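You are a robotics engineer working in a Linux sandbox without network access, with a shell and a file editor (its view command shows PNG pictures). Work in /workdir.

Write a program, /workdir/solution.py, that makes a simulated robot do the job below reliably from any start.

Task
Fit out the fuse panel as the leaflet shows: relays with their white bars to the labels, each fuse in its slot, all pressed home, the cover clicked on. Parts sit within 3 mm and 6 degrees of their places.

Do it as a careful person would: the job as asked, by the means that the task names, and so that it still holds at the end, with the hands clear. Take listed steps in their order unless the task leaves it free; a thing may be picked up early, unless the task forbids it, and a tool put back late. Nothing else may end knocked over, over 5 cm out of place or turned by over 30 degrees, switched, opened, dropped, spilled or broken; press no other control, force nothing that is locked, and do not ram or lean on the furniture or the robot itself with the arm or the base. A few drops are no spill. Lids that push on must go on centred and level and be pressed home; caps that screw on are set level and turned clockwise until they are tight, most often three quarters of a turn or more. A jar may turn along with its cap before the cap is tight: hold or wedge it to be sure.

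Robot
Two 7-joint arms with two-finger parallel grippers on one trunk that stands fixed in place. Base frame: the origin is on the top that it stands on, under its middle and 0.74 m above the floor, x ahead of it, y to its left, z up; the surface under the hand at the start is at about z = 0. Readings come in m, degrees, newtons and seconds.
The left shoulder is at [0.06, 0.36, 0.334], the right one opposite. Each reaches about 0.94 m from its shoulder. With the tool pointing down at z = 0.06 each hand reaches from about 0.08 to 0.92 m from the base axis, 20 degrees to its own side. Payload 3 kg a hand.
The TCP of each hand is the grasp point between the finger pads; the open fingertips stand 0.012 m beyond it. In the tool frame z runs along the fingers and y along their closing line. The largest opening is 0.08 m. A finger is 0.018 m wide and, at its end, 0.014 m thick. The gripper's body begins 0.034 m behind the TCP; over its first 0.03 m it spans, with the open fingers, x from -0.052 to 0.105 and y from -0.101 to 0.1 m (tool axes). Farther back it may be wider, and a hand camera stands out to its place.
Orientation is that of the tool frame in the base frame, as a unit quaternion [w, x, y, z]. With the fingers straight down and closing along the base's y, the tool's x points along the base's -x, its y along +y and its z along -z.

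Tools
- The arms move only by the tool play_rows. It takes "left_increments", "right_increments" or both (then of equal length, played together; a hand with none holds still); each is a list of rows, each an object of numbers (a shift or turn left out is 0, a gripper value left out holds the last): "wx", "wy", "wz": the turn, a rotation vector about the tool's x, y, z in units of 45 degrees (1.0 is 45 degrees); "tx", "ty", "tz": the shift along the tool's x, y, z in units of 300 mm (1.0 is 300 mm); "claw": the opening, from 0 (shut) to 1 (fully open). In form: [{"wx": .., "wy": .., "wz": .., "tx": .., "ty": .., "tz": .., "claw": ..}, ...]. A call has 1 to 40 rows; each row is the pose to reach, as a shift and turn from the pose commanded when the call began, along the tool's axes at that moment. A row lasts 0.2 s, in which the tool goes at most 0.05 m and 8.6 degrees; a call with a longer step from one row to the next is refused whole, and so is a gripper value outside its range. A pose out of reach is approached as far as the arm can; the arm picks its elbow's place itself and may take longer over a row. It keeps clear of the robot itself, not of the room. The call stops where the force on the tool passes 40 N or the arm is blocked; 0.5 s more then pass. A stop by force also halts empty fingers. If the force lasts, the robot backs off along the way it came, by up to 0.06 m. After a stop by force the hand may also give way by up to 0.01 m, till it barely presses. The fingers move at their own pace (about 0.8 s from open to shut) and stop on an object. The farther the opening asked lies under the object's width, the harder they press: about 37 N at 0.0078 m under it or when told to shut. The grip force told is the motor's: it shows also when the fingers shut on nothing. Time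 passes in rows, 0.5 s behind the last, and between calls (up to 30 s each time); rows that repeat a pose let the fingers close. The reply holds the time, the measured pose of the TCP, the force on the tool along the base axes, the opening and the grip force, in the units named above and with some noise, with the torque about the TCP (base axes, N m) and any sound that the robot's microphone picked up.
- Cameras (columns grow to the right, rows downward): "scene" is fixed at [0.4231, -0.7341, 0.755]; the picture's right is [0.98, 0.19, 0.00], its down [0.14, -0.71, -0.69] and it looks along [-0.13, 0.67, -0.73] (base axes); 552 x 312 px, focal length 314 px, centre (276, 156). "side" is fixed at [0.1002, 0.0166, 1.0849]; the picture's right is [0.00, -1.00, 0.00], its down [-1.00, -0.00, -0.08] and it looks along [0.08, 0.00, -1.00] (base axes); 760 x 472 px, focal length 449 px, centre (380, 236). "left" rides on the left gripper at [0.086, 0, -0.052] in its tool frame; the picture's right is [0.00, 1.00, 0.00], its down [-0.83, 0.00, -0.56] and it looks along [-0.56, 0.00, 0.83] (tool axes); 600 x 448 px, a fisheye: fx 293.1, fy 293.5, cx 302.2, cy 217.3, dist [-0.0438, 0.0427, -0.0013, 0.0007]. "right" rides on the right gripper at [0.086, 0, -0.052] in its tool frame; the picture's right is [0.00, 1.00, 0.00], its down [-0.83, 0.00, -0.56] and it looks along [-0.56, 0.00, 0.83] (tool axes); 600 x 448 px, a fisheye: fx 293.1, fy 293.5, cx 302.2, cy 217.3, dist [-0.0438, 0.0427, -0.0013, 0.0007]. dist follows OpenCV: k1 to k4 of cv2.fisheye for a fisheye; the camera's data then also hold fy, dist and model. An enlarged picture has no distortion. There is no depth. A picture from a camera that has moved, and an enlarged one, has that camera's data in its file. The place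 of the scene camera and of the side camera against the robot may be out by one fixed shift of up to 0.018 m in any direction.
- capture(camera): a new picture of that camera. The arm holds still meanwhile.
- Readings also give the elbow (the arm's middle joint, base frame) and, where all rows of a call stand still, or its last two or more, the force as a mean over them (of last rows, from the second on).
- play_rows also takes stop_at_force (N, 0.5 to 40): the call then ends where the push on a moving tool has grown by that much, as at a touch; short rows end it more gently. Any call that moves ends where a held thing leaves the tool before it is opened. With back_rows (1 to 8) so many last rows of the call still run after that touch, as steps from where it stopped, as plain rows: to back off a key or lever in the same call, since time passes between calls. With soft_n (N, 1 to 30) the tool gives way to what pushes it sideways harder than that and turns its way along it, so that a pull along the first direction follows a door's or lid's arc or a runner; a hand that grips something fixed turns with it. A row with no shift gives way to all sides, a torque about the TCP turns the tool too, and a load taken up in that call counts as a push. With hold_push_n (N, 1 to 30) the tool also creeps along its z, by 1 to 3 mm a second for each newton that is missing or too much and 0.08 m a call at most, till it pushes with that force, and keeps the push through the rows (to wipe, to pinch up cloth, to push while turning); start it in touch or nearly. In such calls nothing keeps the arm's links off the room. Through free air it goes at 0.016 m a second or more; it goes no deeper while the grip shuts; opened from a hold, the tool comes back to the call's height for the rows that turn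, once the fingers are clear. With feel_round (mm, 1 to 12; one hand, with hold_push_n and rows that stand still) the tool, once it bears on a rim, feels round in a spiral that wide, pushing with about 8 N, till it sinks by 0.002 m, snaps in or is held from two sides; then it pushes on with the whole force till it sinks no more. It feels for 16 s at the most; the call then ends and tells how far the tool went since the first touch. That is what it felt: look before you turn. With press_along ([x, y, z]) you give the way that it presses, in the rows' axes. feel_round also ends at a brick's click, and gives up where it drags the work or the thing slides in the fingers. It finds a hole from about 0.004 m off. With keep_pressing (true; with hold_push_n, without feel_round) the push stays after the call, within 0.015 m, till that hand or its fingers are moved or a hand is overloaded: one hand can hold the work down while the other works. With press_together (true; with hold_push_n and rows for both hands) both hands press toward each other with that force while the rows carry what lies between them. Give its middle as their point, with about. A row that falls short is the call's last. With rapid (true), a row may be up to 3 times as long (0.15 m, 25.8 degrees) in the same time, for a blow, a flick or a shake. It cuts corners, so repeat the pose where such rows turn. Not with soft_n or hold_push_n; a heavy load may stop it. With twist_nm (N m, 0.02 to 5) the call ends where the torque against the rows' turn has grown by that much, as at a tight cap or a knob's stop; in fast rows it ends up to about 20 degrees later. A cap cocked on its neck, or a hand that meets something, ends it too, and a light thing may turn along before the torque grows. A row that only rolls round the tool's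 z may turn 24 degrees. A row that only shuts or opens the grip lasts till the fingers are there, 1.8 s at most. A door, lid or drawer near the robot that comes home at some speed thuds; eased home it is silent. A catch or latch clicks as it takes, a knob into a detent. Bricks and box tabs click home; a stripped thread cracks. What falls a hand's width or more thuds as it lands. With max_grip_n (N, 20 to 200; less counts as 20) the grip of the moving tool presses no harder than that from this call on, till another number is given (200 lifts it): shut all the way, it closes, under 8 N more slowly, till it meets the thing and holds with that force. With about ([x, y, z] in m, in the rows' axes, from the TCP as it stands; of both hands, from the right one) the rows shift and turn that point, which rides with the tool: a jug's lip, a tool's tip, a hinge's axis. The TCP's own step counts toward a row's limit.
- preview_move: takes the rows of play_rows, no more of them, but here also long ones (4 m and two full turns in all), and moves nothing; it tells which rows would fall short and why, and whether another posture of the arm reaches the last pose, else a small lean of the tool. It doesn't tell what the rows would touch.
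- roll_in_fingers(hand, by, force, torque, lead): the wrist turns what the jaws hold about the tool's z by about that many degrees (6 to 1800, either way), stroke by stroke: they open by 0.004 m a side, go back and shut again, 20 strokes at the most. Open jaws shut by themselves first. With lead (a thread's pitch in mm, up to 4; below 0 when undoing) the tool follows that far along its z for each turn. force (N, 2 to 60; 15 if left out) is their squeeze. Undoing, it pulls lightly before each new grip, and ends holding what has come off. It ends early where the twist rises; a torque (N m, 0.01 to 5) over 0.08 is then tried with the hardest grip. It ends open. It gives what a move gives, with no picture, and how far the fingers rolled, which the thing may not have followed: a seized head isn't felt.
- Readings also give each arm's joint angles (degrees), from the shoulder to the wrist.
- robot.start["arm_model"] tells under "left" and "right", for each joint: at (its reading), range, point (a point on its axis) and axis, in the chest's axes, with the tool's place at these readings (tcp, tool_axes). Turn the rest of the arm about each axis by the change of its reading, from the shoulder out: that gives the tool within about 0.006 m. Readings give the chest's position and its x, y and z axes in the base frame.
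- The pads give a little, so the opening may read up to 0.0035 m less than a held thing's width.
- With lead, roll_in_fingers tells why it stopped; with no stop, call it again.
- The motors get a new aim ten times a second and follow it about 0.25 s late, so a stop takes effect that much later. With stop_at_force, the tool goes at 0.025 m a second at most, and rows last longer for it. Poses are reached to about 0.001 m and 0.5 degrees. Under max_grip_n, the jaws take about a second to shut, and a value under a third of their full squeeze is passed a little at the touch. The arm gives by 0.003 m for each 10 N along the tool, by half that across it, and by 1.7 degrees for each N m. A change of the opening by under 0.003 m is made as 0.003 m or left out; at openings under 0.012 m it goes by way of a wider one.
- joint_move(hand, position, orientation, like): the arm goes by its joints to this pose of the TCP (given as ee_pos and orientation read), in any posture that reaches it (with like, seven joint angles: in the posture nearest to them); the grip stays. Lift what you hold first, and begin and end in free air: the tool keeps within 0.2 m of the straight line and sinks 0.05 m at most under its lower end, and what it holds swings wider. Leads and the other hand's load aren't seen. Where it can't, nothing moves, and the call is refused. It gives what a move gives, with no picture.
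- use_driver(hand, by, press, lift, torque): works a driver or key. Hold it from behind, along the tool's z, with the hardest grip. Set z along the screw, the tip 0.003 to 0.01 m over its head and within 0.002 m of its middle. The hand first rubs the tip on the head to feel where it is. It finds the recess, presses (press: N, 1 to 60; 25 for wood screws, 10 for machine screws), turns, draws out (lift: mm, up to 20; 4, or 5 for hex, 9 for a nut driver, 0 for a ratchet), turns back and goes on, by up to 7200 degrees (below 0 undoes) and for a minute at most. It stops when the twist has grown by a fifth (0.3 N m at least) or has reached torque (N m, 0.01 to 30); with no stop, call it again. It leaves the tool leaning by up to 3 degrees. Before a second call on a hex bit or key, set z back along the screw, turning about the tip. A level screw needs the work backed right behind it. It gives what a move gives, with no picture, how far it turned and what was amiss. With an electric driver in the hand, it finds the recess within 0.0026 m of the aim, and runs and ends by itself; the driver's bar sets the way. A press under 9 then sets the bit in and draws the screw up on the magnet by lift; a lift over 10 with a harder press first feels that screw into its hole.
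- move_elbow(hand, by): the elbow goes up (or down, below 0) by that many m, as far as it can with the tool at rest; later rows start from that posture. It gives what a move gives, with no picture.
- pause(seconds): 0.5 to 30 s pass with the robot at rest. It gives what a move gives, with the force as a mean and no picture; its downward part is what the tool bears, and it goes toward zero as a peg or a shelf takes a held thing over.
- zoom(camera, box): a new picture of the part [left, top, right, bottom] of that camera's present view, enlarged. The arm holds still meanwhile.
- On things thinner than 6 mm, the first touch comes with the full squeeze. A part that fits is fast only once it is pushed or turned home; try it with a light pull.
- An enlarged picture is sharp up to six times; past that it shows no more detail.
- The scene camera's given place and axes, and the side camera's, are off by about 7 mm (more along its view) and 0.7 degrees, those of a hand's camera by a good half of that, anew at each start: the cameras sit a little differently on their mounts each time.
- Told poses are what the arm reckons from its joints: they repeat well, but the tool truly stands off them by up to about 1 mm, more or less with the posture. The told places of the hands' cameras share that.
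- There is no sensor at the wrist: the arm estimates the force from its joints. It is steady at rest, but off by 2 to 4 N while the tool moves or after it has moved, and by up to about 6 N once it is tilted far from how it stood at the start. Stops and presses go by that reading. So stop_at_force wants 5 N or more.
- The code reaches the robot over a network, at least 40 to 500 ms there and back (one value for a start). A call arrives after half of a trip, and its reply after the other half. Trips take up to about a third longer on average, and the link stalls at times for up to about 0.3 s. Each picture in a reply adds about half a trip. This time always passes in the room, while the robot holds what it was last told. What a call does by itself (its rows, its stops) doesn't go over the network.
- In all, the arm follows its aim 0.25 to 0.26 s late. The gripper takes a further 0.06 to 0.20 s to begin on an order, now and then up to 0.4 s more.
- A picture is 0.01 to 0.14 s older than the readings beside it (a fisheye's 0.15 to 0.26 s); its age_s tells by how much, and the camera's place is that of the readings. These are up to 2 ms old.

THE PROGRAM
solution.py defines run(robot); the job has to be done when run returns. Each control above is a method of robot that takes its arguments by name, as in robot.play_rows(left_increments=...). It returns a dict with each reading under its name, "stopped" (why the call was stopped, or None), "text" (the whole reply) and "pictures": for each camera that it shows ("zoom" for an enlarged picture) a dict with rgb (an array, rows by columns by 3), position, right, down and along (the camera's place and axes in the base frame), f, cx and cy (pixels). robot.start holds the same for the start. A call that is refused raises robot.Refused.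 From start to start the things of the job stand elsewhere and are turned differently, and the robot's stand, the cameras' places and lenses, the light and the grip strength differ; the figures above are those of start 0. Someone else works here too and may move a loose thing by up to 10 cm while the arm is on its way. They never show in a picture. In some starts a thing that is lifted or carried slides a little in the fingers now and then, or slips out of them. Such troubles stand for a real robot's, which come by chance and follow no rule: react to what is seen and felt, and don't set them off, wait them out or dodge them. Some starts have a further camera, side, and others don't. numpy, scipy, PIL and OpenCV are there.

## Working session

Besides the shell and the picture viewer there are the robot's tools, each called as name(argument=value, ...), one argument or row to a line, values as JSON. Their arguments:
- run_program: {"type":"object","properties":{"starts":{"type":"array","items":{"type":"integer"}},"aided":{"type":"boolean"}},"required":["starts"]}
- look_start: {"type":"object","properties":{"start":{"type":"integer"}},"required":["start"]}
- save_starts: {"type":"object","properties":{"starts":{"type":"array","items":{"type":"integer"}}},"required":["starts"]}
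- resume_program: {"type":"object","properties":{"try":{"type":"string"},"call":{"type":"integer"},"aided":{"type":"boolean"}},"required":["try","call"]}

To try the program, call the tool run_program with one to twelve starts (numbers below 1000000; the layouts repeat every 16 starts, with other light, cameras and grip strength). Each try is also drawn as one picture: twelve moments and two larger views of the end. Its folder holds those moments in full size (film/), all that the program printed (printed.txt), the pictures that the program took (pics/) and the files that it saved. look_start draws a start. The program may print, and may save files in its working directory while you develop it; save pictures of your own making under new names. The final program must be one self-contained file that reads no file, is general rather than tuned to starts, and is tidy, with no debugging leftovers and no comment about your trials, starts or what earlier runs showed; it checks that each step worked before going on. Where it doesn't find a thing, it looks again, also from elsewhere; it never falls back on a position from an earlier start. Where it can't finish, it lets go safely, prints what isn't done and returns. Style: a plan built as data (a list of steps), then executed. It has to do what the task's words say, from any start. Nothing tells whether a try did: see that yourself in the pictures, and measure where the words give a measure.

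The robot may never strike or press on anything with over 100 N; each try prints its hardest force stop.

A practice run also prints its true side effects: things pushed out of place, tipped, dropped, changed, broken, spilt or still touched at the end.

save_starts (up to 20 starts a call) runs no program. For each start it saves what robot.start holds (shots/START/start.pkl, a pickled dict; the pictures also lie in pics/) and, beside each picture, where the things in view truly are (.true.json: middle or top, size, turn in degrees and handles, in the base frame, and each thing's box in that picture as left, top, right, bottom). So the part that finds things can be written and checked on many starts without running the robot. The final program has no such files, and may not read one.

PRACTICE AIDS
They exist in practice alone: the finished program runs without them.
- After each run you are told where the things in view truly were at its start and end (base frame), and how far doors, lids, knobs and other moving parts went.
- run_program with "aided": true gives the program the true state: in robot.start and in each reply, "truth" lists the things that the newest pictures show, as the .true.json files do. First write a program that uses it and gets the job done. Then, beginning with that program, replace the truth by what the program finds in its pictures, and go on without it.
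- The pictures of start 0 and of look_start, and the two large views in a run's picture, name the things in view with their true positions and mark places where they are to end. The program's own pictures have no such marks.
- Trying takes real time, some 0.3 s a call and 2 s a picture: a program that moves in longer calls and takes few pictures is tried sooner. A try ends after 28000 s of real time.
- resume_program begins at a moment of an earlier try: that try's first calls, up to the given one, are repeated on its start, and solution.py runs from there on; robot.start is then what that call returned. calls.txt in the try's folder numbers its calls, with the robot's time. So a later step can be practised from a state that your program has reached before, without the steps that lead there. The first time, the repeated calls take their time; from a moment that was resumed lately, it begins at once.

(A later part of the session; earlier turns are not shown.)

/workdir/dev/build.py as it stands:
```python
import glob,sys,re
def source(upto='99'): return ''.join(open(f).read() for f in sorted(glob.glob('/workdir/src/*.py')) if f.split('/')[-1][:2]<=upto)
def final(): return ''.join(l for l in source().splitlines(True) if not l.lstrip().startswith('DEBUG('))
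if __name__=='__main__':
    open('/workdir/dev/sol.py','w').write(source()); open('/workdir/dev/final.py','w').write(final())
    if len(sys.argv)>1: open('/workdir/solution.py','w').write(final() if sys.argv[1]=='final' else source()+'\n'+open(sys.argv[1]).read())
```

```bash
cd /workdir && cp src_042/45_grasp.py src/45_grasp.py && diff -r src src_042; cat src/10* src/20*
```

```text
diff -r src/60_job.py src_042/60_job.py
448,449d447
<         if rig.pose(hand)[2, 3] > goal[2, 3] + 1.8 * MM:
<             raise Trouble(f"{self.hold.part} doesn't go into its slot")
# ---------------------------------------------------------------- poses and boxes

def shift(x=0.0, y=0.0, z=0.0):
    T = np.eye(4)
    T[:3, 3] = x, y, z
    return T


def turn(axis, degrees):
    T = np.eye(4)
    T[:3, :3] = Rotation.from_euler(axis, degrees, degrees=True).as_matrix()
    return T


def twist(v):
    """The pose for a shift v[:3] (m) and a rotation vector v[3:] (rad)."""
    T = shift(*v[:3])
    T[:3, :3] = Rotation.from_rotvec(v[3:]).as_matrix()
    return T


def untwist(T):
    return np.r_[T[:3, 3], Rotation.from_matrix(T[:3, :3]).as_rotvec()]


def inv(T):
    return np.linalg.inv(T)


def apply(T, points):
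    return np.asarray(points, float) @ np.swapaxes(T[..., :3, :3], -1, -2) + (
        T[:3, 3] if T.ndim == 2 else T[..., None, :3, 3])


def norm(v):
    return np.linalg.norm(v, axis=-1)


def heading(v):
    return np.degrees(np.arctan2(v[1], v[0]))


def raised(T, height):
    return shift(z=height) @ T


def backed(tool, distance):
    return tool @ shift(z=-distance)


def rotation_of(T):
    return shift(*-T[:3, 3]) @ T


def spun(T, degrees, axis="z"):
    """The pose turned about an axis of the outer frame through its own origin."""
    return shift(*T[:3, 3]) @ turn(axis, degrees) @ rotation_of(T)


def tipped(T, angles):
    """The pose tipped by each of these angles toward every side."""
    return [spun(spun(spun(T, -yaw), angle, "x"), yaw) for angle in angles for yaw in range(0, 360, 45)]


def alike(a, b, distance, degrees):
    way = untwist(inv(a) @ b)
    return norm(way[:3]) < distance and np.degrees(norm(way[3:])) < degrees


def levelled(T, z):
    return shift(*T[:2, 3], z) @ turn("z", heading(T[:3, 0]))


def tool_down(place, yaw, tilt=0.0):
    """Fingers down, the camera's side (tool x) toward yaw; a positive tilt raises the camera."""
    return shift(*place) @ turn("z", yaw) @ turn("x", 180) @ turn("y", tilt)


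def box(x, y, z, T=np.eye(4)):
    """A box from its three ranges (mm) in frame T, as (pose of its middle, half sizes)."""
    ends = np.array([x, y, z], float) * MM
    return T @ shift(*ends.mean(1)), (ends[:, 1] - ends[:, 0]) / 2


def placed(T, boxes):
    return [(T @ middle, half) for middle, half in boxes]


def grown(boxes, margin):
    return [(middle, half + margin) for middle, half in boxes]


def corners(one_box):
    middle, half = one_box
    return apply(middle, np.array(list(itertools.product((-1, 1), repeat=3))) * half)


def distance_to(boxes, points):
    """Signed distance of each point to the nearest box."""
    best = np.full(points.shape[:-1], np.inf)
    for middle, half in boxes:
        over = np.abs((points - middle[:3, 3]) @ middle[:3, :3]) - half
        best = np.minimum(best, norm(np.maximum(over, 0)) + np.minimum(over.max(-1), 0))
    return best


def near(boxes, points, reach):
    return [b for b in boxes if distance_to([b], points).min() < reach]


def hidden(boxes, eye, points):
    """Which points have a box between them and the eye."""
    out = np.zeros(len(points), bool)
    for middle, half in boxes:
        start = (eye - middle[:3, 3]) @ middle[:3, :3]
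        way = (points - eye) @ middle[:3, :3] + 1e-12
        a, b = (-half - start) / way, (half - start) / way
        enter, leave = np.minimum(a, b).max(1), np.maximum(a, b).min(1)
        out |= (enter < leave) & (leave > 0) & (enter < 1)
    return out


# ---------------------------------------------------------------- the robot's shape

FINGERTIP = 12 * MM
PAD_HALF = 8.75 * MM
FULL_OPENING = 80 * MM
CAMERA_MOUNT = shift(0.086, 0, -0.052) @ turn("y", -34.2) @ turn("z", 90)
ROBOT_POST = [box((-52, 52), (-52, 52), (0, 48)), box((-130, 72), (-30, 30), (40, 106)),
              box((-25, 25), (-25, 25), (0, 900), shift(z=0.1) @ turn("y", -12))]
FOOT_PLACES = np.array([(0.06, 0.36), (0.06, -0.36)])
ARM_FEET = [box((back, front), (-wide, wide), (0, high), shift(*place)) for place in FOOT_PLACES
            for back, front, wide, high in ((-150, 25, 94, 75), (0, 54, 62, 60), (0, 72, 36, 50),
                                            (-100, 28, 62, 280), (0, 48, 48, 280), (0, 62, 30, 280))]
SHOULDER, UPPER_ARM, ELBOW, WRIST, PALM = 2, 4, 6, 10, 13


def hand_boxes(opening):
    """The fingers and the palm in the tool frame."""
    boxes = [box((-21, 21), (-101, 101), (-100, -34))]
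    for side in (0, 180):
        finger = turn("z", side) @ shift(y=opening / 2)
        boxes += [box((-9, 9), (0, 14.5), (-5.5, 12), finger), box((-10, 10), (9, 21), (-15, -5), finger),
                  box((-11, 11), (11, 26), (-34, -15), finger)]
    return boxes


def finger_points(opening):
    """Points on the skin of both fingers in the tool frame."""
    rings = [(12, 0, 14.5), (4, 0, 14.5), (-5, 0, 21), (-14, 12, 21), (-23, 11, 26), (-33, 11, 26)]
    points = np.array([(x, y + opening / 2 / MM, z) for z, inner, outer in rings
                       for x in np.linspace(-8.75, 8.75, 5) for y in np.linspace(inner, outer, 4)
                       if abs(x) == 8.75 or y in (inner, outer)]) * MM
    return np.vstack([points, points * [1, -1, 1]])


PALM_BALLS = np.array(
    [(x, y, -46, 14) for x in (-9, 9) for y in np.linspace(-89, 89, 13)]
    + [(0, y, z, 26) for z in (-66, -86) for y in np.linspace(-78, 78, 7)]
    + [(-43, y, z, 14) for y in (-8, 8) for z in (-53, -73)]
    + [(91, y, -68, 19) for y in (-7, 7)]
    + [(70, 0, -75, 12), (50, 0, -83, 12), (0, 0, -130, 50), (0, 0, -165, 55)]) * MM


class Arm:
    """Kinematics of one arm; joint angles are in radians, one posture a row."""

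    def __init__(self, model, chest):
        self.at = np.radians(model["at"])
        self.low, self.high = np.radians(model["range"]).T
        self.points = np.array(model["point"]) + chest
        self.axes = np.array(model["axis"]) / norm(np.array(model["axis"]))[:, None]
        self.tool = shift(*(np.array(model["tcp"]) + chest))
        self.tool[:3, :3] = Rotation.from_matrix(np.array(model["tool_axes"]).T).as_matrix()
        likely = np.radians([(-70, 80), (-70, 50), (-70, 90), (80, 165), (-90, 90), (10, 100), (-200, 110)])
        cramped = np.radians([(-80, 80), (-20, 30), (-90, 90), (150, 170), (-150, 150), (-25, 20), (-200, 110)])
        self.seeds = np.vstack([np.random.default_rng(0).uniform(*r.T, (48, 7)) for r in (likely, cramped)])

    def chain(self, q):
        """Points and axes of the joints, and the tool's pose."""
        T = np.tile(np.eye(4), (len(q), 1, 1))
        points, axes = [], []
        for k in range(7):
            points.append(T[:, :3, :3] @ self.points[k] + T[:, :3, 3])
            axes.append(T[:, :3, :3] @ self.axes[k])
            step = np.tile(np.eye(4), (len(q), 1, 1))
            step[:, :3, :3] = Rotation.from_rotvec(np.outer(q[:, k] - self.at[k], self.axes[k])).as_matrix()
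            step[:, :3, 3] = self.points[k] - step[:, :3, :3] @ self.points[k]
            T = T @ step
        return np.stack(points, 1), np.stack(axes, 1), T @ self.tool

    def solve(self, goal, q, rounds=40):
        """Postures near q that put the tool at goal, and which of them do."""
        spare = np.radians(2)
        for _ in range(rounds):
            points, axes, T = self.chain(q)
            wrong = Rotation.from_matrix(goal[:3, :3] @ np.swapaxes(T[:, :3, :3], 1, 2)).as_rotvec()
            error = np.c_[goal[:3, 3] - T[:, :3, 3], 0.3 * wrong]
            if norm(error).max() < 0.2 * MM:
                break
            J = np.concatenate([np.cross(axes, T[:, None, :3, 3] - points), 0.3 * axes], 2)
            ease = np.clip(np.minimum(q - self.low, self.high - q) / 0.5, 0.05, 1)[:, :, None]
            damped = np.swapaxes(J, 1, 2) @ (ease * J) + 2e-4 * np.eye(6)
            step = (ease * J @ np.linalg.solve(damped, error[:, :, None]))[:, :, 0]
            step /= np.maximum(1, np.abs(step).max(1, keepdims=True) / 0.5)
            q = np.clip(q + step, self.low + spare, self.high - spare)
        return q, norm(error) < 1 * MM

    def strain(self, q):
        """A cost that grows near the ends of the joints' ranges, and as the elbow stretches."""
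        room = np.degrees(np.minimum(q - self.low, self.high - q))
        ends = np.maximum(0, 1 - room / [25, 25, 25, 14, 25, 25, 30]) ** 2 + np.maximum(0, 2 - room / 3.5)
        return ends.sum(-1) + np.maximum(0, 2 - np.degrees(q[..., 3]) / 25) ** 2 * 3

    def balls(self, q):
        """Balls (x, y, z, radius) round the links from the foot on, and the tool's pose."""
        points, axes, T = self.chain(q)
        shoulder, upper, elbow, wrist = points[:, 1], points[:, 2], points[:, 3], points[:, 4]
        fore = wrist + axes[:, 4] * ((elbow - wrist) * axes[:, 4]).sum(1, keepdims=True)
        head = apply(T, [(0, 0, -0.207), (0, 0, -0.25)])
        chain = [(shoulder * [1, 1, h], 0.057) for h in (0.4, 0.7)]
        chain += [(shoulder + axes[:, 1] * side * 0.06, 0.07) for side in (1, -1)]
        chain += [(shoulder + (upper - shoulder) * a, 0.07) for a in (0.35, 0.7)] + [(elbow, 0.1)]
        chain += [(fore + (wrist - fore) * a, 0.07) for a in (0.15, 0.45, 0.72)]
        chain += [(wrist, 0.085), (head[:, 0], 0.055), (head[:, 1], 0.05)]
        return np.stack([np.c_[middle, np.full(len(q), r)] for middle, r in chain], 1), T


def placed_balls(T, balls):
    return np.c_[apply(T, balls[:, :3]), balls[:, 3]]


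def box_gap(boxes, balls):
    """The least gap between the boxes and a set of balls, for each posture."""
    return (distance_to(boxes, balls[..., :3]) - balls[..., 3]).min(1)


def foot_gap(middles, radii):
    """How far a hand's balls keep outside the ring round either arm's foot that the robot won't let them enter."""
    gaps = norm(middles[..., None, :2] - FOOT_PLACES).min(-1) - radii - 0.102
    return (gaps + np.maximum(middles[..., 2] - 0.2, 0)).min(1)


def ball_gap(a, b):
    """The least gap between two sets of balls, for each posture."""
    return (norm(a[:, :, None, :3] - b[:, None, :, :3]) - a[:, :, None, 3] - b[:, None, :, 3]).min((1, 2))
```

```bash
cd /workdir && cat src/30* src/37*
```

```text
# ---------------------------------------------------------------- fitting shapes to pictures

class View:
    """A picture from a hand's camera; `camera` is the camera's pose in the base frame."""

    def __init__(self, data, camera):
        self.data, self.camera, self.rgb = data, camera, data["rgb"]
        self.known_slopes = {}

    @property
    def eye(self):
        return self.camera[:3, 3]

    def pixels(self, points):
        c, d = (np.asarray(points) - self.eye) @ self.camera[:3, :3], self.data
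        if "dist" in d:
            off = np.hypot(c[..., 0], c[..., 1]) + 1e-12
            angle = np.arctan2(off, c[..., 2])
            scale = angle * np.polyval([*d["dist"][::-1], 1], angle ** 2) / off
        else:
            scale = 1 / np.maximum(c[..., 2], 1e-3)
        return c[..., :2] * scale[..., None] * [d["f"], d.get("fy", d["f"])] + [d["cx"] - 0.5, d["cy"] - 0.5]

    def shows(self, pixels, border=2):
        return ((pixels >= border) & (pixels < np.array(self.rgb.shape[1::-1]) - 1 - border)).all(-1)

    def scale(self, point):
        """Pixels to a metre at that point."""
        return self.data["f"] / norm(point - self.eye)

    def slopes(self, blur):
        """How each colour changes to the right and downward, against its level nearby."""
        if blur not in self.known_slopes:
            image = cv2.GaussianBlur(self.rgb.astype(np.float32), (0, 0), blur)
            level = cv2.blur(image, (int(16 * blur) | 1,) * 2) + 25
            self.known_slopes[blur] = [cv2.Sobel(image, cv2.CV_32F, dx, 1 - dx, scale=blur / 8) / level
                                       for dx in (1, 0)]
        return self.known_slopes[blur]


def sample(image, pixels):
    """The image's values between its pixels."""
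    flat = pixels.reshape(-1, 2).astype(np.float32)
    rows = np.resize(flat, (len(flat) // 1000 + 1, 1000, 2))
    values = cv2.remap(image, rows, None, cv2.INTER_LINEAR, borderMode=cv2.BORDER_REPLICATE)
    return values.reshape(-1, *image.shape[2:])[:len(flat)].reshape(*pixels.shape[:-1], *image.shape[2:])


class Shape:
    """A thing as boxes, with points along their edges and round the marks on their upper faces.

    A solid is (box, radius of its edges); a mark is (flat box, +1 if light or -1 if dark).
    """

    def __init__(self, solids, marks=(), step=2 * MM):
        self.boxes = [solid for solid, _ in solids]
        rows = []
        for (middle, half), radius, sign in [(*s, 0) for s in solids] + [(m, 0, sign) for m, sign in marks]:
            axes = middle[:3, :3].T
            for (a, b, c), sb, sc in itertools.product(((0, 2, 1), (1, 2, 0), (2, 0, 1)), (1, -1), (1, -1)):
                if half[a] < 1 * MM or sign and sb < 0:
                    continue
                count = max(2, round(2 * half[a] / step))
                centre = middle[:3, 3] + axes[b] * sb * (half[b] - radius) + axes[c] * sc * (half[c] - radius)
                for share in (np.arange(count) + 0.5) / count * 2 - 1:
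                    point = centre + axes[a] * share * (half[a] - radius - 0.4 * MM)
                    rows.append([point, axes[a], axes[b] * sb, axes[c] * sc, (radius, sign, 0)])
        self.points, self.along, self.face, self.other_face, extra = np.swapaxes(rows, 0, 1)
        self.radius, self.sign = extra[:, 0], extra[:, 1]

    def outline(self, view, T, blockers=()):
        """The edge points that show at pose T: places in the thing, pixels, normals and signs."""
        eye = apply(inv(T), view.eye)
        to_eye = eye - self.points
        a, b = (self.face * to_eye).sum(1), (self.other_face * to_eye).sum(1)
        rim = self.face * np.abs(b)[:, None] + self.other_face * np.abs(a)[:, None]
        out = np.where(((a > 0) & (b > 0))[:, None], self.face + self.other_face, rim + 1e-12)
        out /= norm(out)[:, None]
        points = self.points + out * self.radius[:, None]
        keep = np.where(self.sign != 0, a, np.maximum(a, b)) > 0.02 * norm(to_eye)
        lifted = points + to_eye / norm(to_eye)[:, None] * (0.5 * MM + 1.5 * self.radius[:, None])
        keep &= ~hidden(grown(self.boxes, -0.05 * MM), eye, lifted + out * 0.45 * self.radius[:, None])
        keep &= ~hidden(blockers, view.eye, apply(T, lifted))
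        points, along, outward = points[keep], self.along[keep], self.other_face[keep]
        pixels = view.pixels(apply(T, points))
        tangent = view.pixels(apply(T, points + along * MM)) - pixels
        normals = tangent[:, ::-1] * [1, -1] / (norm(tangent)[:, None] + 1e-9)
        normals *= np.sign(((view.pixels(apply(T, points + outward * MM)) - pixels) * normals).sum(1) + 1e-12)[:, None]
        seen = view.shows(pixels) & (norm(tangent) > 0.3 * view.scale(T[:3, 3]) * MM)
        return points[seen], pixels[seen], normals[seen], self.sign[keep][seen]


FAINT_EDGE = 0.035


def search(view, shape, poses, shifts, blockers=(), keep=3):
    """The best of the poses, each tried with every shift, as a list of (share of edges found, pose)."""
    step = norm(shifts[1] - shifts[0]) * view.scale(poses[0][:3, 3])
    shrink = max(1, int(step / 2))
    dx, dy = view.slopes(round(max(1.3, step / 5), 1))
    maps = []
    for angle in np.arange(12) * np.pi / 12:
        across = norm(dx * np.float32(np.cos(angle)) + dy * np.float32(np.sin(angle)))
        along = norm(dy * np.float32(np.cos(angle)) - dx * np.float32(np.sin(angle)))
        strength = np.maximum(across - 1.5 * along - FAINT_EDGE / 4, 0) / (across + FAINT_EDGE)
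        strength = cv2.dilate(strength, np.ones((2 * int(step / 2) + 1,) * 2, np.uint8))
        maps.append(cv2.GaussianBlur(strength, (0, 0), max(0.6, step / 2))[::shrink, ::shrink])
    maps = np.pad(maps, ((0, 0), (1, 1), (1, 1)))
    found = []
    for T in poses:
        _, pixels, normals, _ = shape.outline(view, T, blockers)
        if len(pixels) < 12:
            continue
        layer = np.round(np.arctan2(normals[:, 1], normals[:, 0]) / np.pi * 12).astype(int) % 12
        moved = pixels + (view.pixels(T[:3, 3] + shifts) - view.pixels(T[:3, 3]))[:, None]
        cells = np.clip(np.round(moved / shrink).astype(int) + 1, 0, np.array(maps.shape[:0:-1]) - 1)
        scores = maps[layer, cells[..., 1], cells[..., 0]].sum(1) / (len(pixels) + 8)
        found.append((scores.max(), shift(*shifts[scores.argmax()]) @ T))
    best = []
    for score, T in sorted(found, key=lambda pair: -pair[0]):
        if len(best) < keep and all(norm(untwist(inv(T) @ other) * [1, 1, 1, 0.02, 0.02, 0.02]) > 5 * MM
                                    for _, other in best):
            best.append((score, T))
    return best


def refine(view, shape, T, spread, reach, blockers=()):
    """Pull the shape's edges onto those of the picture, from up to `reach` (m) away.

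    `spread` is how far the pose may be off along and about the thing's own axes (m, degrees);
    None stands for a thing that rests on a level. Gives the share of edges found and the pose.
    """
    if spread is None:
        upright = np.abs(T[2, :3]) > 0.7
        spread = np.r_[np.where(upright, 0.7 * MM, 3 * MM), np.where(upright, 6, 1)]
    spread = np.r_[spread[:3], np.radians(spread[3:])]
    scale = view.scale(T[:3, 3])
    dx, dy = view.slopes(round(max(1.3, 0.14 * MM * scale), 1))
    finest = max(1.5, 0.25 * MM * scale)
    start, way, share = T, np.zeros(6), 0.0
    for width in np.geomspace(max(reach * scale, finest), finest, 7):
        points, pixels, normals, signs = shape.outline(view, T, blockers)
        if len(points) < 12:
            return 0.0, T
        offsets = np.arange(-np.ceil(2 * width) - 1, np.ceil(2 * width) + 2)
        line = pixels[:, None] + normals[:, None] * offsets[:, None]
        gx, gy, n = sample(dx, line), sample(dy, line), normals[:, None, :, None]
        across, along = gx * n[:, :, 0] + gy * n[:, :, 1], gy * n[:, :, 0] - gx * n[:, :, 1]
        strength = np.where(signs[:, None] != 0, -signs[:, None] * across.sum(-1) / 3 ** 0.5, norm(across))
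        before, middle, after = strength[:, :-2], strength[:, 1:-1], strength[:, 2:]
        clear = np.maximum(middle - 1.5 * norm(along)[:, 1:-1] - FAINT_EDGE / 4, 0) / (np.abs(middle) + FAINT_EDGE)
        merit = clear * (middle >= before) * (middle > after) * np.exp(-0.5 * (offsets[1:-1] / width) ** 2)
        at = (np.arange(len(points)), merit.argmax(1))
        bend = np.minimum(before[at] - 2 * middle[at] + after[at], -1e-9)
        wanted = (pixels * normals).sum(1) + offsets[1:-1][at[1]] + np.clip((before - after)[at] / bend / 2, -1, 1)
        weights = clear[at] * (merit[at] > 0)

        def misses(v):
            return (view.pixels(apply(start @ twist(v), points)) * normals).sum(1) - wanted

        for _ in range(3):
            miss = misses(way)
            J = np.array([(misses(way + nudge) - miss) / 1e-5 for nudge in np.eye(6) * 1e-5]).T
            trust = weights / (1 + (miss / (0.5 * width)) ** 2) ** 2 / (1.5 * finest) ** 2
            way = way - np.linalg.solve(J.T @ (trust[:, None] * J) + np.diag(spread ** -2.0),
                                        J.T @ (trust * miss) + way / spread ** 2)
        T = start @ twist(way)
        share = (np.minimum(weights / 0.4, 1) * (np.abs(misses(way)) < 1.5 * finest)).sum() / (len(points) + 4)
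    return share, T


def grid(reach, step, first=(1, 0, 0), second=(0, 1, 0)):
    """Shifts on a square grid along two directions."""
    steps = np.arange(-round(reach / step), round(reach / step) + 1) * step
    return (steps[:, None, None] * first + steps[None, :, None] * second).reshape(-1, 3)


def best_of(fits):
    return max(fits, key=lambda fit: fit[0])


def match(view, shape, poses, shifts, spread, blockers=()):
    """Search, then refine: the share of edges found and the pose of the best fit."""
    reach = 1.2 * norm(shifts[1] - shifts[0])
    fits = [refine(view, shape, T, spread, reach, blockers) for _, T in search(view, shape, poses, shifts, blockers)]
    return best_of(fits + [(0.0, poses[0])])


def match_aloft(view, shape, poses, doubt, blockers, angle=2):
    """Match a thing that may be off by `doubt` (m) in any direction, also toward the camera."""
    right, down, _ = view.camera[:3, :3].T
    ray = poses[0][:3, 3] - view.eye
    poses = [shift(*ray / norm(ray) * depth) @ T for T in poses for depth in np.linspace(-doubt, doubt, 7)]
    return match(view, shape, poses, grid(doubt, doubt / 8, right, down), [8 * MM] * 3 + [angle] * 3, blockers)


# ---------------------------------------------------------------- charts of the table

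CELL = 2 * MM
CHART = np.dstack(np.meshgrid(np.arange(-66, 350), np.arange(-400, 400), indexing="ij")) * CELL


def tones(rgb):
    """Lightness, warmth and greenness, as logarithms."""
    r, g, b = np.moveaxis(np.log(np.asarray(rgb, np.float32) + 6), -1, 0)
    return np.stack([(r + g + b) / 3, r - b, g - (r + b) / 2], -1)


def chart_of(view, z):
    """The picture laid on the level z: its tones against the table's, and how well each cell is seen."""
    points = np.dstack([CHART, np.full(CHART.shape[:2], z)])
    pixels = view.pixels(points)
    rgb = sample(cv2.GaussianBlur(view.rgb.astype(np.float32), (0, 0), 0.7), pixels)
    steepness = (view.eye[2] - z) / norm(points - view.eye)
    seen = view.shows(pixels) & (steepness > 0.55)
    seen[seen] = ~hidden(grown(view.hand_boxes, 3 * MM), view.eye, points[seen])
    chart = tones(rgb)
    return chart - np.median(chart[seen & (steepness > 0.7)], 0), seen * steepness ** 8


def mosaic(views, z):
    charts, weights = zip(*(chart_of(view, z) for view in views))
    weights = np.array(weights)[..., None] ** 3
    return ((np.array(charts) * weights).sum(0) / (weights.sum(0) + 1e-12)).astype(np.float32)


def ramp(values, low, high):
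    return np.clip((values - low) / (high - low), 0, 1).astype(np.float32)


def rectangles(marked, length, width, z, count=1):
    """The poses ahead of the robot at which a rectangle covers the most marked cells and has the fewest round it."""
    marked = cv2.resize(marked, None, fx=0.5, fy=0.5, interpolation=cv2.INTER_AREA)
    steps = np.arange(-36, 37) * 2 * CELL
    around = np.stack(np.meshgrid(steps, steps, [0], indexing="ij"), -1)[:, :, 0]
    yaws, scores = np.arange(-90, 90, 3), []
    for yaw in yaws:
        out = (np.abs(around @ turn("z", yaw)[:3, :2]) - [length / 2, width / 2]).max(-1)
        inside = ramp(out, CELL, -CELL)
        band = ramp(out, 16 * MM, 14 * MM) - inside
        scores.append(cv2.filter2D(marked, -1, inside / inside.sum() - band / band.sum()))
    best, which, found = np.max(scores, 0), np.argmax(scores, 0), []
    places = CHART[::2, ::2] + CELL / 2
    best[places[..., 0] < 0.06] = 0
    for _ in range(count):
        cell = np.unravel_index(best.argmax(), best.shape)
        if best[cell] > 0.4:
            found.append(shift(*places[cell], z) @ turn("z", yaws[which[cell]]))
        best[norm(places - places[cell]) < 0.9 * width] = 0
    return found


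def grey_rectangles(views):
    """Where the panel and its cover may be."""
    _, warmth, green = np.moveaxis(mosaic(views, 0.033), -1, 0)
    found = rectangles(ramp(warmth, -0.1, -0.22) * ramp(green, 0.2, 0.1), 0.204, 0.12, 0, count=7)
    return [T for T in found if T[0, 3] < 0.57 and distance_to(ARM_FEET + ROBOT_POST, raised(T, 0.01)[:3, 3]) > 0.03]


def wooden_rectangles(views):
    light, warmth, _ = np.moveaxis(mosaic(views, HOLDER_TOP), -1, 0)
    return rectangles(ramp(light + 2 * warmth, 0.2, 0.42) * (warmth > -0.1), 0.186, 0.176, HOLDER_TOP)


def tray_boxes(views):
    trays = rectangles(ramp(mosaic(views, 0.02)[..., 2], 0.1, 0.2), 0.125, 0.125, 0)
    return [b for tray in trays for b in placed(tray, TRAY_BOXES)]


def leaflet_boxes(views):
    """A leaning box for each sheet of paper that stands at the far side of the table."""
    light, warmth, _ = np.moveaxis(mosaic(views, 0), -1, 0)
    paper = ndimage.binary_opening((warmth < -0.12) & (light > 0.3) & (CHART[..., 0] > 0.42), np.ones((3, 3)))
    labels, count = ndimage.label(paper)
    boxes = []
    for sheet in (labels == k + 1 for k in range(count)):
        if sheet.any(0).sum() * CELL < 0.12:
            continue
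        foot = CHART[sheet.argmax(0), np.arange(sheet.shape[1])][sheet.any(0)]
        slopes = np.tan(np.radians(np.arange(-25, 25, 0.25)))
        offsets = foot[:, 0] - np.outer(slopes, foot[:, 1])
        nearest = np.percentile(offsets, 15, axis=1)
        astray = np.abs(offsets - nearest[:, None] - MM)
        k = (astray < 2.5 * MM).sum(1).argmax()
        T = shift(nearest[k]) @ turn("z", -np.degrees(np.arctan(slopes[k])))
        along = foot[astray[k] < 7 * MM, 1] / MM / np.cos(np.arctan(slopes[k]))
        spare = 12 + np.clip(LEAFLET_WIDTH - np.ptp(along), 0, 100)
        boxes.append(box((0, 120), (along.min() - spare, along.max() + spare), (-10, 305), T @ turn("y", LEAFLET_LEAN)))
    return boxes


def oddness(views, known, top=None):
    """How unlike the bare table, or the bare top of a box, each cell looks, where no known box hides it."""
    level = 0 if top is None else corners(top)[:, 2].max()
    points = np.dstack([CHART, np.full(CHART.shape[:2], level + 8 * MM)])
    total, weight = 0, 1e-4
    for view in views:
        chart, seen = chart_of(view, level + 8 * MM)
        seen[seen > 0] *= ~hidden(grown(known, 3 * MM), view.eye, points[seen > 0])
        if top is not None:
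            seen *= distance_to([top], points - [0, 0, 12 * MM]) < -3 * MM
            chart = (chart - np.median(chart[seen > 0], 0)) * (seen > 0)[..., None] if seen.any() else chart
        shade = ndimage.zoom(ndimage.median_filter(chart[::8, ::8, 0], 9), 8, order=1)
        odd = np.maximum.reduce([ramp(np.abs(chart[..., 1]), 0.12, 0.3), ramp(np.abs(chart[..., 2]), 0.05, 0.12),
                                 ramp(chart[..., 0] - shade, 0.35, 0.6)])
        total, weight = total + odd * seen ** 2, weight + seen ** 2
    return (total / weight).astype(np.float32)


def large_blobs(odd):
    return ndimage.label(ndimage.binary_opening(odd > 0.5, np.ones((23, 23))))[0]


def clutter_boxes(odd):
    """Boxes round what is too large to be a part."""
    return [box(*(np.array([CHART[cells][0, 0], CHART[cells][-1, -1]]).T / MM), (0, 130))
            for cells in ndimage.find_objects(large_blobs(odd))]


def odd_spots(odd):
    """Spots of about a part's size, as (how much they stand out, place)."""
    merit = cv2.GaussianBlur(odd, (0, 0), 4) * (large_blobs(odd) == 0) - cv2.GaussianBlur(odd, (0, 0), 16)
    peaks = (merit == ndimage.maximum_filter(merit, 13)) & (merit > 0.2)
    return list(zip(merit[peaks], CHART[peaks]))
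```

```bash
cd /workdir && cp -r src src_043 && python3 dev/build.py final && (cd dev && python3 lint.py); wc -l solution.py; grep -n -i -E "debug|truth|open\(|pickle|import " solution.py; awk 'length>120' solution.py | wc -l; python3 -c "import ast;ast.parse(open('solution.py').read())"; md5sum solution.py
```

```text
unused def run
unused def __str__
write-only set() 2228 lines
2227 solution.py
8:import colorsys
9:import itertools
10:from collections import Counter, namedtuple
12:import cv2
13:import numpy as np
14:from scipy import ndimage
15:from scipy.optimize import least_squares
16:from scipy.spatial.transform import Rotation
0
dd4bb436c6155c37a5ed6279aa1f8586  solution.py
```

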